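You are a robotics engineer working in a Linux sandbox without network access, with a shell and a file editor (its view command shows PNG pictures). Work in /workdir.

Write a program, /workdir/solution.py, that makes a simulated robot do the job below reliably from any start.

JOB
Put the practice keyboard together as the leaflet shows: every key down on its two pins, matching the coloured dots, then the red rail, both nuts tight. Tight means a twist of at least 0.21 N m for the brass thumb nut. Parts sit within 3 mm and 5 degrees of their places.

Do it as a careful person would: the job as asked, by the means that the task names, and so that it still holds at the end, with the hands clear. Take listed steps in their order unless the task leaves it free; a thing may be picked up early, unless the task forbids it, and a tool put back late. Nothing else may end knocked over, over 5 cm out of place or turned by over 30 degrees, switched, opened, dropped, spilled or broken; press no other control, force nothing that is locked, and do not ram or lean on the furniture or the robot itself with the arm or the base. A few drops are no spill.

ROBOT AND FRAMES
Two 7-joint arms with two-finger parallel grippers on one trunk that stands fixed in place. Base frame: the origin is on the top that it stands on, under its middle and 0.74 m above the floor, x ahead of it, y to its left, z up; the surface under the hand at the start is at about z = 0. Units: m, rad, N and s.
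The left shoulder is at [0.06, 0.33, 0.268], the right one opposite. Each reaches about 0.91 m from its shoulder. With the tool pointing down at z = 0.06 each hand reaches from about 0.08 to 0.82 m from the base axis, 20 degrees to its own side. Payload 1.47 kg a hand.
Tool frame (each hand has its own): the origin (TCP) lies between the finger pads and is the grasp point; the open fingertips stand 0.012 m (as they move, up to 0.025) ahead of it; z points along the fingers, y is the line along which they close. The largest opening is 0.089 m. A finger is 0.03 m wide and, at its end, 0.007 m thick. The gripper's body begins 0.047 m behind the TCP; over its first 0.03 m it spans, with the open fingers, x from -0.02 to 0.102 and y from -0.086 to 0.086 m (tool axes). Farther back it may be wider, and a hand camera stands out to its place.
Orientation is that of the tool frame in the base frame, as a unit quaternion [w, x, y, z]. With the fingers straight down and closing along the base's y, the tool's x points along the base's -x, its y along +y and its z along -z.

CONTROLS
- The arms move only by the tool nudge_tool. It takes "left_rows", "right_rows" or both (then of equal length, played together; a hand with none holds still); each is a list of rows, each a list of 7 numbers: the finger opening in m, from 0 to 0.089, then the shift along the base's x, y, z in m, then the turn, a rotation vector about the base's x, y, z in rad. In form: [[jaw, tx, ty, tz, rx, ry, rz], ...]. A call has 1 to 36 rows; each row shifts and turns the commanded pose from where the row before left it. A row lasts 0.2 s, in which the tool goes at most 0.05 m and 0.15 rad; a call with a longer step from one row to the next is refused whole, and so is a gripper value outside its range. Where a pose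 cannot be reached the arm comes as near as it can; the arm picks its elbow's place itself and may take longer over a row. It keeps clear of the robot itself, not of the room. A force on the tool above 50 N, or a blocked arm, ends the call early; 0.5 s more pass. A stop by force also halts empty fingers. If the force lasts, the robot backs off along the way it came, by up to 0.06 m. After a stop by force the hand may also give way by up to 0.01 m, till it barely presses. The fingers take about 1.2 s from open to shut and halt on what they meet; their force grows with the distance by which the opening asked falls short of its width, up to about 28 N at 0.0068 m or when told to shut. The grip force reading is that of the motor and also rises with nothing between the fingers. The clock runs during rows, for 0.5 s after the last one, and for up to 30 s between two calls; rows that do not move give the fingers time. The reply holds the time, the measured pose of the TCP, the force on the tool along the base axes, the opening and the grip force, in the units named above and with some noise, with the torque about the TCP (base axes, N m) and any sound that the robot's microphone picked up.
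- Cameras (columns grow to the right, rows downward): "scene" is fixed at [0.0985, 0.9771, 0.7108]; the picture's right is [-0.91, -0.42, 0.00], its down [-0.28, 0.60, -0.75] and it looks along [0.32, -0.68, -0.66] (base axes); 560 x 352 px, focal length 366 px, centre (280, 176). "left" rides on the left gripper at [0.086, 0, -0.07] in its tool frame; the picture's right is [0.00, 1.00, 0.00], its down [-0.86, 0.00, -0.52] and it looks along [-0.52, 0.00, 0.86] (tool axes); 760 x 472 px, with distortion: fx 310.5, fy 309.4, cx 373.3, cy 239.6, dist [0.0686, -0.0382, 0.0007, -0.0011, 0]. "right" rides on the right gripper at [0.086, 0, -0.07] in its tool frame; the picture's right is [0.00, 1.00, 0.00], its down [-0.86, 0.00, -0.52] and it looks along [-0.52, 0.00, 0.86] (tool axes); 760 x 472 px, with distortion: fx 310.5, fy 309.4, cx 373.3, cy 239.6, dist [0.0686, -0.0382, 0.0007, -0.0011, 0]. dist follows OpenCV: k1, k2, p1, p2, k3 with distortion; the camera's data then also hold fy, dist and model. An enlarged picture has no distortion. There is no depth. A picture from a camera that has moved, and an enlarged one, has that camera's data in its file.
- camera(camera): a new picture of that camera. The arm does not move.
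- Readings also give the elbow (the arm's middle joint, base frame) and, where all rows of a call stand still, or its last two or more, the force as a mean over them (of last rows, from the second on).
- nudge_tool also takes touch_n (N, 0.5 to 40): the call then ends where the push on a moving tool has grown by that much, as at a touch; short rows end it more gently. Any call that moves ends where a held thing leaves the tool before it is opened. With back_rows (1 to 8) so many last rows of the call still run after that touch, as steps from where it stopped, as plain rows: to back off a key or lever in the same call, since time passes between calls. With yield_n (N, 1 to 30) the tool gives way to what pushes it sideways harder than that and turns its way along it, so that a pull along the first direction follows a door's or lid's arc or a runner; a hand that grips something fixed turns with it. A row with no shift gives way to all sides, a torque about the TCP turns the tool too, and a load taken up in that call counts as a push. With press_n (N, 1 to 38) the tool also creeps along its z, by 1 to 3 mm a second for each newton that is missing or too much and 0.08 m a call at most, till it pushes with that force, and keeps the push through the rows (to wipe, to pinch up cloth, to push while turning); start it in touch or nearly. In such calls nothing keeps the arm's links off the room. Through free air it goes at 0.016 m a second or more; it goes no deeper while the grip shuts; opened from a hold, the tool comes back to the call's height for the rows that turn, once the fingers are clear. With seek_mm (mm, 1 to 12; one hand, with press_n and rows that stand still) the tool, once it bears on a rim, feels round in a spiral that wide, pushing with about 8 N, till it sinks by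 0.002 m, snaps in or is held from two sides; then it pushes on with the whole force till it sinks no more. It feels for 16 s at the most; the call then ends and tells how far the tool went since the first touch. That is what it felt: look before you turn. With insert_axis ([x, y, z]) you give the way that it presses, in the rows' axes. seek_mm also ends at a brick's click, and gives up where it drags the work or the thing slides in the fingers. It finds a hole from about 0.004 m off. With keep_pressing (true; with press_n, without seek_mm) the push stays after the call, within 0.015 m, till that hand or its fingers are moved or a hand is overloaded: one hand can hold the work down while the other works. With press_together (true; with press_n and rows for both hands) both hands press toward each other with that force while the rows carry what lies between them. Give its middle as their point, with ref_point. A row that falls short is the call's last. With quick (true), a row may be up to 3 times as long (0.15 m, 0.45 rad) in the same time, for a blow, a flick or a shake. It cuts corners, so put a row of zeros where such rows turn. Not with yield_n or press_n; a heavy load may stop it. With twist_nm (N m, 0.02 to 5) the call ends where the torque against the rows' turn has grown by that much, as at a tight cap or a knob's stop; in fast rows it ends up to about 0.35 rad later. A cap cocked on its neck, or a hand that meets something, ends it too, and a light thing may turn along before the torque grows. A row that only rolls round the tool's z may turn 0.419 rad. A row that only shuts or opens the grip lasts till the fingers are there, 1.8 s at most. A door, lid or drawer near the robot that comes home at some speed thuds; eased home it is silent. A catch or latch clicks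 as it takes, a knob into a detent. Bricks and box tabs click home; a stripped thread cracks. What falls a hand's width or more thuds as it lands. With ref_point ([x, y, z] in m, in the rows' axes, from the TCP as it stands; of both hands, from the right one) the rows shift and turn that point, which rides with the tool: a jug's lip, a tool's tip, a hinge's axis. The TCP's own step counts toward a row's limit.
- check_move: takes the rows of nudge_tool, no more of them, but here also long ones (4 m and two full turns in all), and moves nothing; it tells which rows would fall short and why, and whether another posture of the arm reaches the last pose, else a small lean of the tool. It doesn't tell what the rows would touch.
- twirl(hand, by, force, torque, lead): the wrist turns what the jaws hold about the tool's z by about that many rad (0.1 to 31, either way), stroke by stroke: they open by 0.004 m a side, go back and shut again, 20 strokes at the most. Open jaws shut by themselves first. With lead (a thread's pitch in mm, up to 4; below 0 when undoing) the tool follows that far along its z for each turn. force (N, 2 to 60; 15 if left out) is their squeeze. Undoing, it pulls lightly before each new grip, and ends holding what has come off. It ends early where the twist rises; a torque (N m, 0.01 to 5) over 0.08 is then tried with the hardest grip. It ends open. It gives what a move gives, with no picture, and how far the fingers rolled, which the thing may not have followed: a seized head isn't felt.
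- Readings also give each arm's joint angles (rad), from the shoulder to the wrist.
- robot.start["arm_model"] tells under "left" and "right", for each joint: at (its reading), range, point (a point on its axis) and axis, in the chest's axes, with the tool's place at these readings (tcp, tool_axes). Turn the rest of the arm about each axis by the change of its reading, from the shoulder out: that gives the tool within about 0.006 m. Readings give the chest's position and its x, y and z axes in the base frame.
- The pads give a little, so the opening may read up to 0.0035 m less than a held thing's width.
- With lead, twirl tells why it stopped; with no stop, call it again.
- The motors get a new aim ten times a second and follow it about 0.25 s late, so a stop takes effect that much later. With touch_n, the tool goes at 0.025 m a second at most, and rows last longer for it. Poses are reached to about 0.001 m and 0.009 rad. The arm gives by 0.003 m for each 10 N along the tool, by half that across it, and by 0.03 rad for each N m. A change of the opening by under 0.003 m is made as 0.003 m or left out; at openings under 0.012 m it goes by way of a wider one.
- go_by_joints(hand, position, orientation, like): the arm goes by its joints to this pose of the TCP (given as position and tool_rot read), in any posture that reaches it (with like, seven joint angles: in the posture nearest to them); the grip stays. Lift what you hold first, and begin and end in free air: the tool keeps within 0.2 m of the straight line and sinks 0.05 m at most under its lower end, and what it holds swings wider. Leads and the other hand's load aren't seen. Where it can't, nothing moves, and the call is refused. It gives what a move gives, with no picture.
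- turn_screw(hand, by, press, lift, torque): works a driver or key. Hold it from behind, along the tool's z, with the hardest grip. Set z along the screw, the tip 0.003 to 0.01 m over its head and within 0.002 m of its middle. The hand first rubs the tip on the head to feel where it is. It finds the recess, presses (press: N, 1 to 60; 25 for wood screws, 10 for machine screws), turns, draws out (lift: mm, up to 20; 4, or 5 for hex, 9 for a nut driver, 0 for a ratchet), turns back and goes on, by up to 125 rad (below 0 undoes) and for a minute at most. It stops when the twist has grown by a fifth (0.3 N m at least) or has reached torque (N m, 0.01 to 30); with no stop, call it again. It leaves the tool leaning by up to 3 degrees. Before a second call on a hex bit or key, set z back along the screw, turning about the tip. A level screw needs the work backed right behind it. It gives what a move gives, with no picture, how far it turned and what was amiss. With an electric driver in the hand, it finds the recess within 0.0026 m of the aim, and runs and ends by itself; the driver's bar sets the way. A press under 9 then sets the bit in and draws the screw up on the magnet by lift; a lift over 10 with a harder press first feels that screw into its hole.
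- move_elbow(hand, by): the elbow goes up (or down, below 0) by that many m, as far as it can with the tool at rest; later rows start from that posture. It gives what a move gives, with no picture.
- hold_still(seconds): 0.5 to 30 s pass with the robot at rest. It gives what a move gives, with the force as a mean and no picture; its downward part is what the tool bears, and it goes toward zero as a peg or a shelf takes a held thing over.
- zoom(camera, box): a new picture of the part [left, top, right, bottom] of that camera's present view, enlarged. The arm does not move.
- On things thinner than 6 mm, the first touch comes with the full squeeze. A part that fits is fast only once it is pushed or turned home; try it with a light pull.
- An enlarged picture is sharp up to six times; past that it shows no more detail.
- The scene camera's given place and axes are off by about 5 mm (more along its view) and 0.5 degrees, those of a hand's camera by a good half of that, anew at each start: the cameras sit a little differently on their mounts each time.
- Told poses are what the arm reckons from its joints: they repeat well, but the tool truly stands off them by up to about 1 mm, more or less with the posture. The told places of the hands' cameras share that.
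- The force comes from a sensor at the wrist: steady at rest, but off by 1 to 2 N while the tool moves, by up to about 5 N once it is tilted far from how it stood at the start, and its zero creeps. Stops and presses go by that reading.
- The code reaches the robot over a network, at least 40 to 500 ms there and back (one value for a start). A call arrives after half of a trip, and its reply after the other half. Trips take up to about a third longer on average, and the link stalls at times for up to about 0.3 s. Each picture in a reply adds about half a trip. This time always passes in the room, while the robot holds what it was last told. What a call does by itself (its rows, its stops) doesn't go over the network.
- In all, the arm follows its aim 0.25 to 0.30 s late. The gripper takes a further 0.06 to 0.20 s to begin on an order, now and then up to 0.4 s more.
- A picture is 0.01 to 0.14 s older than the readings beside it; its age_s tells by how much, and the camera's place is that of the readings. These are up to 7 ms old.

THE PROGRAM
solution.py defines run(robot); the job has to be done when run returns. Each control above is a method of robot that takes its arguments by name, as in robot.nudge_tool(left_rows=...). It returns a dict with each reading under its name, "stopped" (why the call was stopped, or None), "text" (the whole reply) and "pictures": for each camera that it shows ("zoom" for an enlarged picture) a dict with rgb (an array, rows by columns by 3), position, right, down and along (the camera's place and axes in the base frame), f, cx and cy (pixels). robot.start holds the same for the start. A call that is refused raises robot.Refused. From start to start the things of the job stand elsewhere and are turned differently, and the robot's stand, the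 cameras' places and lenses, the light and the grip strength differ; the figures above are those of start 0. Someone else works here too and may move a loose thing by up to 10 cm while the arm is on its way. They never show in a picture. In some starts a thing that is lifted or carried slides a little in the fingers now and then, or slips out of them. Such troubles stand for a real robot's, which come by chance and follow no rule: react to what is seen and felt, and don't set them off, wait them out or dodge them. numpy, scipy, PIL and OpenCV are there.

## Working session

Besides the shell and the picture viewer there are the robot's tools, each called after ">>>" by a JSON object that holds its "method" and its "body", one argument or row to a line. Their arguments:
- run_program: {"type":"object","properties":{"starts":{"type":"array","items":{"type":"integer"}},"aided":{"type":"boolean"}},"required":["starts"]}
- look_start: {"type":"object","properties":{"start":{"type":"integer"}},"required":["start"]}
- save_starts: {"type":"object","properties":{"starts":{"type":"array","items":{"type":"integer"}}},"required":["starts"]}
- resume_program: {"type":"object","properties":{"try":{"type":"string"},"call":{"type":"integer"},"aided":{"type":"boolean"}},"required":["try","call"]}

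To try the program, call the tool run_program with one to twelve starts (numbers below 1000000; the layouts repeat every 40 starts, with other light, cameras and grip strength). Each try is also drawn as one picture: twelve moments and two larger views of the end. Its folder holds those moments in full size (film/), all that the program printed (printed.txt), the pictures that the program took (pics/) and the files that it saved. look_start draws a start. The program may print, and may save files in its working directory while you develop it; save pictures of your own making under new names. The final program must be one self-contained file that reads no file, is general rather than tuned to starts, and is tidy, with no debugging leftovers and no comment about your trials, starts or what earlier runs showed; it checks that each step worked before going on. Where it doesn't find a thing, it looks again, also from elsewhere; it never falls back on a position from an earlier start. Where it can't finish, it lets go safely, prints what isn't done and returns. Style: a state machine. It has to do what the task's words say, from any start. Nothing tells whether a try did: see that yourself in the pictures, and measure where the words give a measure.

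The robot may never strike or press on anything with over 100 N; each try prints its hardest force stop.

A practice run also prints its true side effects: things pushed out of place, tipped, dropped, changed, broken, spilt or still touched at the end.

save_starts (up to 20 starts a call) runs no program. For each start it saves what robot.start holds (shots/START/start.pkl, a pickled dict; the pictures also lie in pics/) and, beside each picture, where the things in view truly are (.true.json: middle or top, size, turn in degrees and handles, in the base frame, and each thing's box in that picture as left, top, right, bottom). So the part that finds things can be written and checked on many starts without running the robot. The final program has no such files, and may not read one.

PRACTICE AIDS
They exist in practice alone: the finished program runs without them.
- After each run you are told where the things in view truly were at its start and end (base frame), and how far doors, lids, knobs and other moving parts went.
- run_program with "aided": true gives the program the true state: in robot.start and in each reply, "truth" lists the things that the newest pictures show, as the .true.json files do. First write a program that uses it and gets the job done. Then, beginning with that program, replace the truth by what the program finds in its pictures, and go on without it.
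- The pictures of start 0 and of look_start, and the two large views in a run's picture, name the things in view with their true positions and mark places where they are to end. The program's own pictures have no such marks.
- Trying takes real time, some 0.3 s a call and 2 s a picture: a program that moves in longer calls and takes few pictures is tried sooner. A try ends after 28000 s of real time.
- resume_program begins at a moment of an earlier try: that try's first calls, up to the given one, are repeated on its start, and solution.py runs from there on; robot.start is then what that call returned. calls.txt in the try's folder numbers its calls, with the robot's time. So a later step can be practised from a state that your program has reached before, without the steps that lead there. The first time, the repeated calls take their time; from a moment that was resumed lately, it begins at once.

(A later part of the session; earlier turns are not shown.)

View /workdir/runs/046_start123/film.png

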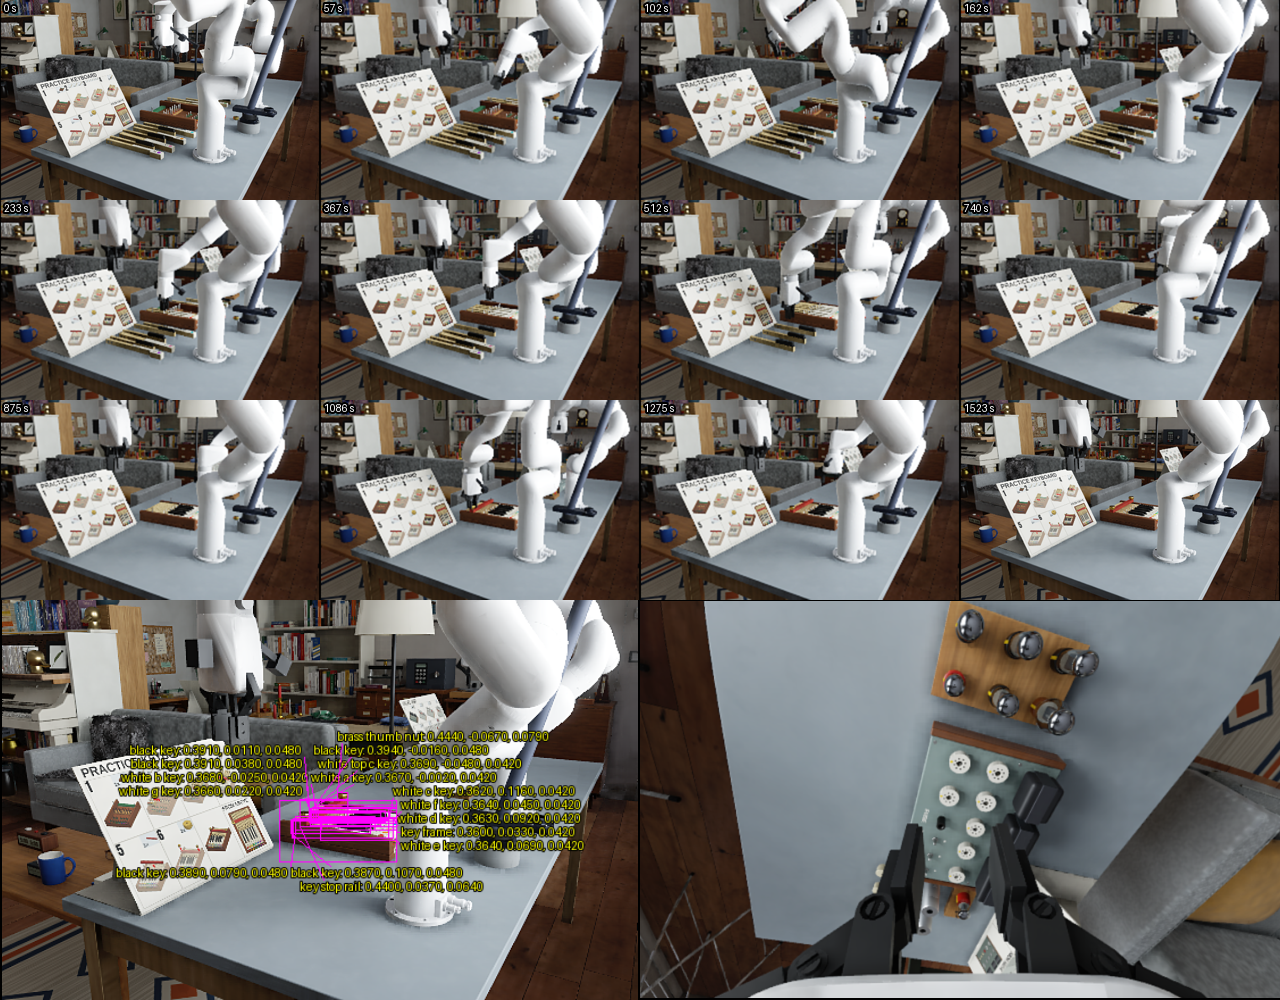

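```bash
cd /workdir && grep -v '~ check' runs/046_start123/log.txt | grep -v '^    p[0-9]* \(search\|fit\) \(dots\|frame\)' | awk '/red rail/{f=1} /thumb nut 1/{f=0} f' | cut -c1-190 | sed 's/elbow z.*//'; ls runs/046_start123 runs/044_start79/pics | head -50; ls shots/3 shots/3/pics; find . -name '*.png' | wc -l; find runs -name '*.pkl' | grep -v hunt | head -3
```

```text
locate call 390 t 694.8 red rail left 
    p116 detect rail [160.4 -8.5 -0.0 | -0 -0 -1599] 1.00 130 0.96 ; [160.4 -8.5 -0.0 | -0 0 1542] 1.00 130 0.96
    plan rail left cost 0.58 open 0.0290 w 0.0220 along 0.060 roll 0 q 0 left 0  [159. -68.  30.] [88.  0. -0.] 
grasp call 393 t 699.3 red rail left 
    p117 fit rail [0.2 0.2 -0.1 | 0 -0 1] sh 0.98 e 1.00 n 130 col 0.96
    F [-0.7  1.2  3.6] [ 0.16 -0.13  0.01] w 0.0221 held [0.0 0.0 0.0 | 0 0 0]  CARRY
carry call 398 t 714.0 red rail left 
      ! 400 nudge_tool stopped in row 4 (left hand): the held thing left the tool [] [ 0.26 -0.07  0.17]
recover call 400 t 716.8 red rail left 
choose call 403 t 720.5 red rail left 
hunt call 403 t 720.5 red rail left 
      ? tilted 118 key stop rail [0.176, -0.007, 0.011] -87.0 90
    p121 anyhow rail [177.  -9.  12.] [-87.   0.  86.] 0.84 1334
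    p125 anyhow rail [176.  -7.  12.] [-87.  -0.  86.] 0.87 2638
    missing {} astray ['rail']
choose call 419 t 749.4 red rail left 
      ~ joints [ 0.4 -0.9 -0.8  2.  -0.6  1.8 -2.2]
    plan rail right cost 1.91 open 0.0320 w 0.0140 along 0.006 roll 0 q -1 left 90  [179. -13.  38.] [-87.  -0.  -4.] SHIFT
grasp call 424 t 774.1 red rail right 
    F [-1.   0.2  2.5] [-0.14 -0.07 -0.01] w 0.0141 held [0.0 0.0 0.0 | 0 0 0]  HANDOVER
handover call 428 t 788.3 red rail right 
      ~ joints [ 0.4 -0.9 -0.8  2.  -0.6  1.8 -2.2]
    F [ 0.9  1.5 -2. ] [-0.33  0.04 -0.17] w 0.0221 held [0.0 0.0 0.0 | 0 0 0]  SHIFT
shift call 439 t 817.6 red rail left 
    p126 search rail [0.5 0.0 -0.3 | -0 8 -0] sh 0.89 e 1.00 n 56 col 0.25
      ! 443 nudge_tool stopped in row 28 (left hand): the force on the tool changed by as much as was asked [] [ 0.21 -0.17  0.03]
    F [-0.2 -0.2 -0.3] [ 0.02 -0.09  0.  ] w 0.0285 held   CHOOSE
choose call 445 t 832.6 red rail left 
      ~ joints [ 0.4 -0.9 -0.8  2.  -0.6  1.8 -2.2]
    plan rail right cost 0.58 open 0.0290 w 0.0220 along 0.015 roll 0 q 0 left 0  [ 325. -169.   30.] [-178.    0.    0.] 
locate call 450 t 845.9 red rail right 
      ? tilted 127 key stop rail [0.311, -0.171, 0.007] 2.0 180
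    p127 detect rail [310.2 -171.2 0.2 | -0 0 42] 0.99 130 0.08
    plan rail right cost 0.58 open 0.0290 w 0.0220 along 0.015 roll 0 q 0 left 0  [ 325. -171.   30.] [-178.   -0.    0.] 
grasp call 452 t 849.3 red rail right 
    p128 fit rail [0.7 -0.3 0.5 | 0 2 -1] sh 0.76 e 0.80 n 130 col 0.02
    F [-0.3  0.   0.6] [ 0.03 -0.03  0.  ] w 0.0288 held   CHOOSE
choose call 457 t 859.8 red rail right 
    plan rail right cost 0.59 open 0.0290 w 0.0220 along -0.015 roll 0 q 0 left 0  [ 295. -172.   30.] [ 2.  0. -0.] 
locate call 458 t 861.0 red rail right 
    p129 detect rail [310.4 -171.7 0.1 | 0 -0 42] 1.00 130 0.96 ; [310.4 -171.7 0.1 | 0 0 -3099] 1.00 130 0.96
    plan rail right cost 0.59 open 0.0290 w 0.0220 along -0.015 roll 0 q 0 left 0  [ 295. -172.   30.] [ 2. -0.  0.] 
grasp call 460 t 868.0 red rail right 
    p130 fit rail [0.2 0.2 -0.0 | 0 0 -0] sh 0.99 e 0.95 n 130 col 0.95
    F [-0.6 -0.1  0.8] [0.01 0.05 0.02] w 0.0221 held [0.0 0.0 0.0 | 0 0 0]  CARRY
carry call 465 t 880.6 red rail right 
      ! 466 nudge_tool stopped in row 4 (right hand): the held thing left the tool [] [ 0.29 -0.17  0.17]
recover call 466 t 881.9 red rail right 
choose call 469 t 885.5 red rail right 
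hunt call 469 t 885.5 red rail right 
      ? tilted 131 key stop rail [0.311, -0.144, 0.007] 3.0 180
    p134 anyhow rail [ 310. -145.    7.] [3. 0. 0.] 0.80 1553
    missing {} astray []
choose call 477 t 896.0 red rail right 
      ~ joints [ 0.4 -0.9 -0.8  2.  -0.6  1.8 -2.2]
    plan rail left cost 0.58 open 0.0290 w 0.0220 along -0.030 roll 0 q 0 left 0  [ 280. -147.   30.] [3. 0. 0.] 
locate call 481 t 912.3 red rail left 
    p135 detect rail [311.4 -144.2 0.0 | -0 -0 -3084] 0.97 130 0.96 ; [311.4 -144.2 0.0 | -0 0 58] 0.97 130 0.96
    plan rail left cost 0.58 open 0.0290 w 0.0220 along 0.030 roll 0 q 0 left 0  [ 281. -146.   30.] [ 3.  0. -0.] 
grasp call 483 t 919.9 red rail left 
    p136 fit rail [0.1 -0.1 -0.1 | 0 -1 -0] sh 1.00 e 1.00 n 130 col 0.95
    F [-0.5 -0.6  0.1] [ 0.05 -0.1   0.01] w 0.0221 held [0.0 0.0 0.0 | 0 0 0]  CARRY
carry call 488 t 933.5 red rail left 
    p137 search rail [1.2 0.9 -0.1 | -0 -1 0] sh 0.95 e 0.80 n 79 col 0.59
    F [-0.4  1.  -1.6] [-0.21 -0.12  0.03] w 0.0221 held [1.2 0.9 -0.1 | -0 -1 0]  LOWER
lower call 491 t 938.1 red rail left 
    p138 search rail [-0.1 0.0 -0.1 | 0 8 0] sh 0.97 e 1.00 n 77 col 0.60
    p139 search rail [0.2 0.2 -0.1 | -0 -2 0] sh 0.94 e 1.00 n 79 col 0.60
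    F [-0.3 -1.  -1. ] [ 0.07 -0.13  0.02] w 0.0221 held [1.3 1.2 -0.3 | 0 5 0] short 0.3 RELEASE
release call 496 t 950.7 red rail left 
inspect call 498 t 953.5 red rail left 
      ? tilted 140 key stop rail [0.44, 0.037, 0.064] 93.0 180
    p140 fit rail [0.8 0.3 -1.1 | 1 6 1] sh 0.90 e 0.69 n 126 col 0.38
    off [0.91 0.44] -1.8 -0.3 CHOOSE
choose call 501 t 956.3 red rail left 
    plan nut left cost 1.31 open 0.0394 w 0.0274 along 0.000 roll 0 q 0 left 0  [  91. -117.   30.] [113.  -0.  -0.] 
runs/046_start123:
calls.txt
film.png
hunt271.pkl
hunt403.pkl
hunt469.pkl
log.txt
printed.txt
solution.py
state114.z
state137.z
state156.z
state180.z
state215.z
state241.z
state260.z
state271.z
state279.z
state301.z
state320.z
state339.z
state366.z
state385.z
state403.z
state419.z
state445.z
state457.z
state469.z
state477.z
state501.z
state601.z
state621.z
state65.z
state720.z
state91.z
shots/3:
pics
start.pkl

shots/3/pics:
000_left.json
000_left.png
000_left.true.json
000_right.json
000_right.png
000_right.true.json
000_scene.json
000_scene.png
000_scene.true.json
515
runs/010_start25/left3.pkl
runs/010_start25/right0.pkl
runs/010_start25/right1.pklls: cannot access 'runs/044_start79/pics': No such file or directory
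```

```bash
cd /workdir; ls; wc -l src/*.py solution.py
```

```text
dev.py
e1.py
ed.py
geo.py
hs.py
lay.py
log.txt
m1.py
m2.pkl
m2.py
m3.py
m4.py
m5.py
mkresume.py
mont.py
pics
runs
shots
solution.py
src
src_025
src_028
src_030
src_034
src_036
src_044
src_046
start0
summ.py
t1.py
t10.py
t11.py
t12.py
t13.py
t14.py
t15.py
t16.py
t17.py
t18.py
t19.py
t2.py
t20.py
t21.py
t22.py
t23.py
t24.py
t25.py
t26.py
t27.py
t28.py
t29.py
t3.py
t30.py
t31.py
t32.py
t33.py
t33s.py
t34.py
t35.py
t36.py
t37.py
t38.py
t39.py
t4.py
t45.py
t46.py
t47.py
t48.py
t5.py
t6.py
t7.py
t8.py
t9.py
v
x_cam.py
x_drop.py
x_dropper.py
x_key.py
x_log.py
x_map.py
x_nut.py
x_nutdrop.py
x_nutdrop_.py
x_post.py
x_prof.py
x_reach.py
x_reach2.py
x_step.py
x_stop1.py
x_stop2.py
x_tmp.py
x_under.py
x_wig.py
xdbg.py
xlib.py
    90 src/a_base.py
   276 src/b_shapes.py
   433 src/c_vision.py
   272 src/d_arm.py
   250 src/e_job.py
   716 src/f_machine.py
  2119 solution.py
  4156 total
```

```bash
cd /workdir; cat dev.py; cat src/a_base.py src/b_shapes.py
```

```text
import glob,sys,json,pickle,types,numpy as np,cv2
def build(extra=''):
    s=''.join(open(f).read() for f in sorted(glob.glob('/workdir/src/[a-y]_*.py')))
    if extra:
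        for a in("short = (apply(inverse(self.frame)","off = apply(inverse(seat)"):
            assert s.count(a)==1,a; s=s.replace(a,'self.'+a.split()[0]+' = '+a)
    return s+extra
S=types.ModuleType('S'); sys.modules['S']=S; exec(compile(build(),'sol','exec'),S.__dict__)
def loadpic(f):
    if f.endswith('.pkl'): return pickle.load(open(f,'rb'))
    p=json.load(open(f[:-4]+'.json')); p['rgb']=cv2.imread(f)[...,::-1].copy(); return p
def view(f,opening=.0888,mount=np.zeros(6)):
    p=loadpic(f); T=np.eye(4); T[:3,:3]=S.Rotation.from_matrix(np.array([p['right'],p['down'],p['along']]).T).as_matrix(); T[:3,3]=p['position']
    COH=S.pose((-0.086,0,0.07),pitch=-0.545)@np.array([[0,1,0,0],[1,0,0,0],[0,0,-1,0],[0,0,0,1]],float)
    return S.View(p,T@S.inverse(COH),opening,np.array(mount,float))
def f6(T): v=S.step_between(np.eye(4),T); return "["+" ".join(f"{x*1e3:.2f}" for x in v[:3])+" | "+" ".join(f"{x*1e3:.1f}" for x in v[3:])+"]"
def pics(run): return sorted(glob.glob(f'/workdir/runs/{run}/pics/*.png'),key=lambda f:(int(f.split('/')[-1].split('_')[0]),f))
def draw(view,items,scale=2,mask=False):
    im=cv2.resize(np.clip(view.rgb,0,255).astype(np.uint8)[...,::-1],None,fx=scale,fy=scale,interpolation=cv2.INTER_CUBIC)
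    if mask:
        m=cv2.resize(view.clear.astype(np.uint8),None,fx=scale,fy=scale,interpolation=cv2.INTER_NEAREST)==0; im[m]=im[m]//2+np.array([0,0,90],np.uint8)
    for kind,P in items:
        rim,at,*_=S.edge_candidates(view,S.SHAPES[kind],S.inverse(view.camera)@P,.001,[])
        for u,v in at: cv2.circle(im,(int(((u+.5)*scale-.5)*16),int(((v+.5)*scale-.5)*16)),16,(255,0,255),-1,cv2.LINE_AA,4)
    return im
if __name__=='__main__':
    open('/workdir/solution.py','w').write(build(open(sys.argv[1]).read() if len(sys.argv)>1 else ''))
"""Assembles the practice keyboard: white keys, black keys, stop rail, thumb nuts.

Parts are located by fitting their outlines to the hand cameras' pictures. Each
one is measured again in the fingers, in the same picture as the frame, before
it is lowered on its pins. `Assembly` at the end of the file is the state machine.
"""
import itertools
from collections import Counter
from contextlib import suppress
from dataclasses import dataclass
from enum import Enum, auto
from functools import lru_cache

import cv2
import numpy as np
from scipy import ndimage
from scipy.optimize import least_squares
from scipy.spatial.transform import Rotation

MM = 1e-3


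# ---------------------------------------------------------------- poses

def pose(position=(0, 0, 0), yaw=0.0, pitch=0.0, roll=0.0):
    """A 4x4 transform from a position and turns about z, then y, then x."""
    out = np.eye(4)
    out[:3, :3] = Rotation.from_euler("ZYX", [yaw, pitch, roll]).as_matrix()
    out[:3, 3] = position
    return out


def twists(sixes):
    """4x4 transforms from rows of a shift and a rotation vector."""
    out = np.tile(np.eye(4), (len(sixes), 1, 1))
    out[:, :3, :3] = Rotation.from_rotvec(sixes[:, 3:6]).as_matrix()
    out[:, :3, 3] = sixes[:, :3]
    return out


def twist(six):
    return twists(np.array([six], float))[0]


def inverse(transform):
    out = np.eye(4)
    out[:3, :3] = transform[:3, :3].T
    out[:3, 3] = -transform[:3, :3].T @ transform[:3, 3]
    return out


def apply(transform, points):
    return np.asarray(points, float) @ transform[:3, :3].T + transform[:3, 3]


def heading(transform):
    """The direction of a pose's x axis, seen from above."""
    return float(np.arctan2(transform[1, 0], transform[0, 0]))


def raised(transform, height):
    return pose((0, 0, height)) @ transform


def flat(transform):
    return pose((*transform[:2, 3], 0), heading(transform))


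def apart(a, b):
    """The distance of two poses, seen from above."""
    return np.linalg.norm(a[:2, 3] - b[:2, 3])


def wrap(angle):
    return (angle + np.pi) % (2 * np.pi) - np.pi


def unit(vectors):
    return vectors / np.maximum(np.linalg.norm(vectors, axis=-1, keepdims=True), 1e-12)


# A "hand" pose is the tool's pose with x and z reversed: z points up the fingers,
# x from the camera's side to the far side, and the fingers close along y.
TOOL_TO_HAND = np.diag([-1.0, 1.0, -1.0, 1.0])


def fingertip(opening):
    """How far the fingertips stand below the TCP at this opening."""
    return float(np.interp(opening, [0, 0.02, 0.036, 0.06, 0.089], [0.025, 0.025, 0.0245, 0.021, 0.012]))


# ---------------------------------------------------------------- the parts' shapes

# Ranges of brightness, log(red / green) and log(green / blue).
MATERIALS = {
    "white": ((105, 300), (-0.06, 0.10), (-0.05, 0.17)),
    "wood": ((55, 300), (0.02, 0.30), (0.20, 0.72)),
    "brown": ((15, 170), (0.25, 0.7), (0.0, 0.7)),
    "black": ((0, 62), (-0.2, 0.2), (-0.2, 0.2)),
    "lead": ((15, 125), (-0.3, 0.12), (-0.3, 0.2)),
    "table": ((40, 300), (-0.16, 0.05), (-0.16, 0.10)),
    "brass": ((45, 240), (0.10, 0.45), (0.62, 2.2)),
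    "shaded brass": ((30, 300), (0.0, 0.62), (0.6, 9)),
    "glint": ((190, 300), (-0.03, 0.2), (0.11, 9)),
    "rail": ((45, 200), (0.68, 1.5), (-0.05, 0.36)),
    "shaded rail": ((20, 200), (0.62, 2.5), (-0.1, 0.4)),
    "green felt": ((25, 190), (-1.1, -0.36), (0.18, 0.7)),
    "red felt": ((45, 200), (0.72, 1.7), (-0.15, 0.3)),
    "red": ((60, 200), (0.85, 1.9), (-0.1, 0.4)),
    "orange": ((80, 230), (0.30, 0.72), (0.75, 2.4)),
    "yellow": ((90, 240), (-0.05, 0.20), (0.95, 3.5)),
    "green": ((65, 210), (-1.4, -0.5), (0.55, 1.4)),
    "cyan": ((80, 240), (-2.5, -0.5), (-0.2, 0.15)),
    "blue": ((55, 210), (-0.8, -0.15), (-1.2, -0.5)),
    "purple": ((65, 230), (0.45, 1.2), (-1.4, -0.55)),
    "pink": ((110, 250), (0.22, 0.58), (-0.34, -0.05)),
    "any": ((0, 300), (-9, 9), (-9, 9)),
}
COLOURS = ["red", "orange", "yellow", "green", "cyan", "blue", "purple", "pink"]


def shaded(ranges):
    """A colour's ranges, widened to take in its darker and deeper look in shadow."""
    (dark, bright), *tints = ranges
    return [(0.4 * dark, bright)] + [(min(low, 1.5 * low), max(high, 1.5 * high)) for low, high in tints]


MATERIALS.update({f"shaded {colour}": shaded(MATERIALS[colour]) for colour in COLOURS})
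MATERIAL_NAMES = list(MATERIALS)
UP = (0, 0, 1)


class Shape:
    """A rigid part, given in mm: outlines of its faces, colour marks and solid boxes."""

    def __init__(self):
        self.rim = np.zeros((0, 11))    # point, tangent, face normal, material, face breadth
        self.marks = []                 # (points on top, material, expected or not)
        self.boxes = []                 # (low corner, high corner)
        self.skin = np.zeros((0, 7))    # all over the boxes: point, normal, material
        self.corners = np.zeros((0, 3))     # a few points along the boxes' edges

    def _add_rim(self, points, tangents, normal, material, breadth):
        rows = np.zeros((len(points), 11))
        rows[:, :3], rows[:, 3:6], rows[:, 6:9] = points * MM, tangents, normal
        rows[:, 9], rows[:, 10] = MATERIAL_NAMES.index(material), breadth * MM
        self.rim = np.vstack([self.rim, rows])

    def face(self, corners, material, breadth, skip=()):
        """A flat face; its corners run anticlockwise as seen from outside."""
        corners = np.array(corners, float)
        following = np.roll(corners, -1, 0)
        normal = unit(np.cross(corners, following).sum(0))
        for side, (a, b) in enumerate(zip(corners, following)):
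            length = np.linalg.norm(b - a)
            if length < 3 or side in skip:
                continue
            count = int(max(3, length / 5))
            margin = min(0.35, 2.5 / length)
            share = np.linspace(margin, 1 - margin, count)[:, None]
            self._add_rim(a + share * (b - a), unit(b - a), normal, material, breadth)

    def top(self, x0, x1, y0, y1, z, material, skip=()):
        corners = [(x0, y0, z), (x1, y0, z), (x1, y1, z), (x0, y1, z)]
        self.face(corners, material, min(x1 - x0, y1 - y0), skip)

    def flank(self, x0, x1, y, z0, z1, side, material):
        """An upright face that looks along +y (side 1) or -y (side -1)."""
        corners = [(x0, y, z0), (x0, y, z1), (x1, y, z1), (x1, y, z0)]
        self.face(corners[::side], material, z1 - z0)

    def disc(self, x, y, z, radius, material, count=16):
        angle = np.arange(count) * 2 * np.pi / count
        ring = np.c_[np.cos(angle), np.sin(angle), 0 * angle]
        self._add_rim((x, y, z) + radius * ring, np.cross(UP, ring), UP, material, 2 * radius)

    def mark(self, points, material, expected=True):
        self.marks.append((np.array(points, float) * MM, material, expected))

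    def box(self, x0, x1, y0, y1, z0, z1, material):
        low, high = np.array([x0, y0, z0]) * MM, np.array([x1, y1, z1]) * MM
        self.boxes.append((low, high))
        self.corners = np.vstack([self.corners, np.array(grid(np.linspace(x0, x1, 5), (y0, y1), (z0, z1))) * MM])
        steps = [np.linspace(a, b, int((b - a) / 0.0025) + 2) for a, b in zip(low, high)]
        for axis, (end, way) in itertools.product(range(3), ((0, -1), (-1, 1))):
            points = grid(*(values[end] if k == axis else values for k, values in enumerate(steps)))
            rest = np.r_[way * np.eye(3)[axis], MATERIAL_NAMES.index(material)]
            self.skin = np.vstack([self.skin, np.c_[points, np.tile(rest, (len(points), 1))]])
        outside = self.skin[:, :3] + 0.5 * MM * self.skin[:, 3:6]
        self.skin = self.skin[~np.any([within(outside, *box) for box in self.boxes], 0)]

    def lathe(self, profile, material):
        """A round body, from the (radius, z) corners of its outline, from the bottom up."""
        for (r0, z0), (r1, z1) in zip(profile, profile[1:]):
            length = np.hypot(r1 - r0, z1 - z0)
            shares = np.arange(0.5, round(length / 2)) / round(length / 2)
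            for radius, z in zip(r0 + shares * (r1 - r0), z0 + shares * (z1 - z0)):
                count = int(radius * length / len(shares) * 1.25)
                rows = [MM * ring(radius, z, count), ring(z1 - z0, r0 - r1, count) / length]
                self.skin = np.vstack([self.skin, np.c_[np.hstack(rows), np.full(count, MATERIAL_NAMES.index(material))]])
            self.corners = np.vstack([self.corners, MM * ring(r1, z1)])

    def paint(self, x0, x1, y0, y1, z0, z1, material):
        chosen = within(self.skin[:, :3] / MM, (x0, y0, z0), (x1, y1, z1))
        self.skin[chosen, 6] = MATERIAL_NAMES.index(material)

    def roof(self, where):
        """Points all over the upper side of the shape at a pose."""
        return apply(where, self.skin[self.skin[:, 3:6] @ where[2, :3] > 0.3, :3])

    @property
    def middle(self):
        return (self.corners.min(0) + self.corners.max(0)) / 2


def within(points, low, high):
    return ((points >= low) & (points <= high)).all(-1)


def grid(xs, ys, zs):
    return list(itertools.product(np.atleast_1d(xs), np.atleast_1d(ys), np.atleast_1d(zs)))


def ring(radius, z, count=8, centre=(0, 0)):
    angle = np.arange(count) * 2 * np.pi / count
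    return np.c_[centre[0] + radius * np.cos(angle), centre[1] + radius * np.sin(angle), np.full(count, z)]


# The frame, in mm: x from its front to its back, y to the left, z up from the table.
NOTES = ["C", "D", "E", "F", "G", "A", "B", "top C"]
HEAD_Y = 82.25 - 23.5 * np.arange(8)
LANE_Y = np.r_[94 - 14.1 * (np.arange(5) + 0.5), 23.5 - 94 / 7 * (np.arange(7) + 0.5), -82.25]
WHITE_Y, BLACK_Y = LANE_Y[[0, 2, 4, 5, 7, 9, 11, 12]], LANE_Y[[1, 3, 6, 8, 10]]
WHITE_WIDTH = [12.9] * 3 + [12.23] * 4 + [22.3]
BLACK_WIDTH = 11.8
DOTS_X, WHITE_FRONT_X, BLACK_FRONT_X, WHITE_PIN_X, BLACK_PIN_X = -139.6, -104.2, -58.2, 16.9, 33.9
FELT_Z, FRONT_TIP_Z, PIN_TIP_Z, CHEEK_Z = 30.0, 38.7, 61.5, 57.0
PIN_TIPS = MM * np.array(grid(WHITE_FRONT_X, HEAD_Y, FRONT_TIP_Z) + grid(BLACK_FRONT_X, BLACK_Y, FRONT_TIP_Z)
                         + grid(WHITE_PIN_X, WHITE_Y, PIN_TIP_Z) + grid(BLACK_PIN_X, BLACK_Y, PIN_TIP_Z))
STUD_X, STUD_Y, STUD_TIP_Z = 82.0, 103.7, 83.0
WHEEL_RADIUS = 13.7


def dots_shape():
    """The row of coloured dots, which stays in sight when the keys are in."""
    shape = Shape()
    for y, colour in zip(HEAD_Y, COLOURS):
        shape.disc(DOTS_X, y, 35.3, 6.5, f"shaded {colour}")
        shape.mark(ring(2.5, 35.3, 4, (DOTS_X, y)), f"shaded {colour}")
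    shape.mark(grid(DOTS_X, HEAD_Y[1:] + 11.75, 35), "white", expected=False)
    return shape


def frame_shape():
    shape = dots_shape()
    for x, ys in ((WHITE_FRONT_X, HEAD_Y), (BLACK_FRONT_X, BLACK_Y)):
        for y in ys:
            shape.disc(x, y, 19.3, 8.8, "green felt", 12)
    for x, ys in ((WHITE_PIN_X, WHITE_Y), (BLACK_PIN_X, BLACK_Y)):
        for y in ys:
            shape.disc(x, y, 29.5, 5.1, "red felt", 8)
    shape.box(-147, -132, -96, 96, 0, 35, "brown")
    shape.box(-132, 114, -96, 96, 0, 16, "brown")
    shape.box(7, 43, -96, 96, 16, 27, "any")
    shape.box(114, 136, -96, 96, 0, FELT_Z, "green felt")
    for y in (-STUD_Y, STUD_Y):
        shape.box(STUD_X - 3, STUD_X + 3, y - 3, y + 3, CHEEK_Z, STUD_TIP_Z, "any")
    for y0, y1 in ((96, 113), (-113, -96)):
        shape.box(-150, -60, y0, y1, 0, 46, "brown")
        shape.box(-60, 150, y0, y1, 0, CHEEK_Z, "brown")
    shape.paint(-146, -133, -96, 96, 34, 36, "any")
    return shape


def key_tail(shape, x0, x1, half):
    """The bare wooden tail with the balance slot, which is a key's origin."""
    shape.top(x0, x1 - 0.3, 0.15 - half, half - 0.15, 20, "wood", skip=(3,))
    shape.top(-3.3, 3.3, -2.3, 2.3, 20, "any")
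    shape.mark(grid(np.linspace(10, x1 - 5, 8), (-2.5, 2.5), 20), "wood")
    shape.mark(grid(x1 + 16, 0, 20), "wood", expected=False)
    shape.box(x0, x1, -half, half, 0, 20, "wood")
    for x in (x1 - 11, x1 - 25):
        shape.paint(x - 3, x + 3, -20, 20, 7, 13, "lead")
    shape.paint(-3, 3, -2.2, 2.2, -1, 21, "black")


def white_key_shape(index):
    shape = Shape()
    half, mid = WHITE_WIDTH[index] / 2, HEAD_Y[index] - WHITE_Y[index]
    low, high = mid - 11.15, mid + 11.15
    outline = [(-145, low), (-97, low), (-97, -half), (-10, -half), (-10, half), (-97, half), (-97, high), (-145, high)]
    shape.face([(x, y, 22) for x, y in outline], "white", 2 * half)
    shape.disc(-131, mid, 22, 7.3, COLOURS[index])
    shape.mark(ring(3, 22, 4, (-131, mid)), COLOURS[index])
    shape.mark(grid(np.linspace(-92, -15, 6), (3.5 - half, half - 3.5), 22), "white")
    key_tail(shape, -10, 125, half)
    for side, y in ((1, high), (-1, low)):
        shape.flank(-97, 125, side * half, 0, 20, side, "wood")
        shape.flank(-145, -97, y, 0, 20, side, "wood")
    shape.box(-145, -97, low, high, 0, 22, "wood")
    shape.box(-97, -10, -half, half, 0, 22, "wood")
    shape.paint(-146, -10, -20, 20, 20.5, 23, "white")
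    shape.paint(-137.5, -124.5, mid - 6.5, mid + 6.5, 21, 23, COLOURS[index])
    return shape


def black_key_shape():
    shape = Shape()
    half, crown = BLACK_WIDTH / 2, 5
    shape.top(-106, -27, -crown, crown, 34, "black")
    shape.mark(grid(np.linspace(-101, -32, 6), (-2, 2), 34), "black")
    key_tail(shape, -27, 108, half)
    for side in (1, -1):
        slope = [(-111, side * crown, 20), (-106, side * crown, 34), (-27, side * crown, 34), (-27, side * crown, 20)]
        shape.face(slope[::side], "black", 14)
        shape.flank(-111, 108, side * half, 0, 20, side, "wood")
    shape.box(-111, -27, -half, half, 0, 20, "wood")
    shape.box(-107, -27, -crown, crown, 20, 34, "black")
    return shape


def rail_shape():
    shape = Shape()
    shape.top(-112.8, 112.8, -11, 11, 14, "rail")
    shape.mark(grid(np.linspace(-95, 95, 9), (-7, 7), 14), "rail")
    for end in (-1, 1):
        shape.mark(grid(107 * end, (-7.5, 7.5), 14), "rail")
    shape.mark(grid((-122, 122), 0, 14), "rail", expected=False)
    shape.mark(grid((-60, 0, 60), (-26, 26), 14), "rail", expected=False)
    for side in (1, -1):
        shape.disc(side * STUD_Y, 0, 14, 3.6, "any")
        shape.flank(-112.8, 112.8, side * 11, 0, 14, side, "rail")
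    shape.box(-113, 113, -11, 11, 0, 14, "rail")
    for x in (-STUD_Y, STUD_Y):
        shape.paint(x - 3.2, x + 3.2, -3, 3, -1, 15, "black")
    return shape


def nut_shape():
    """A knurled wheel that stands on a hub."""
    shape = Shape()
    shape.disc(0, 0, 16, WHEEL_RADIUS, "brass", 32)
    shape.disc(0, 0, 16, 3.1, "any", 12)
    shape.mark(ring(9, 16), "brass")
    shape.mark(ring(27, 16), "brass", expected=False)
    shape.mark([(0, 0, 16)], "brass", expected=False)
    shape.lathe([(3, 0), (7, 0), (WHEEL_RADIUS, 6.5), (WHEEL_RADIUS, 16), (3, 16)], "brass")
    shape.boxes = [MM * np.array([(-x, -y, 6), (x, y, 16)]) for x, y in ((13, 4), (9.7, 9.7), (4, 13))]
    return shape


def upturned_shape():
    """What shows of a nut that lies with its hub up."""
    shape = Shape()
    shape.disc(0, 0, 10, WHEEL_RADIUS, "brass", 24)
    shape.disc(0, 0, 16, 7.7, "brass", 24)
    shape.disc(0, 0, 16, 3.6, "any", 8)
    shape.mark(ring(6, 16), "brass")
    shape.boxes = [MM * np.array([(-x, -y, 10), (x, y, 16)]) for x, y in ((7.4, 2.2), (5.4, 5.4), (2.2, 7.4))]
    return shape


SHAPES = {note: white_key_shape(i) for i, note in enumerate(NOTES)}
SHAPES.update(black=black_key_shape(), rail=rail_shape(), nut=nut_shape(), upturned=upturned_shape(),
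              frame=frame_shape(), dots=dots_shape())
```

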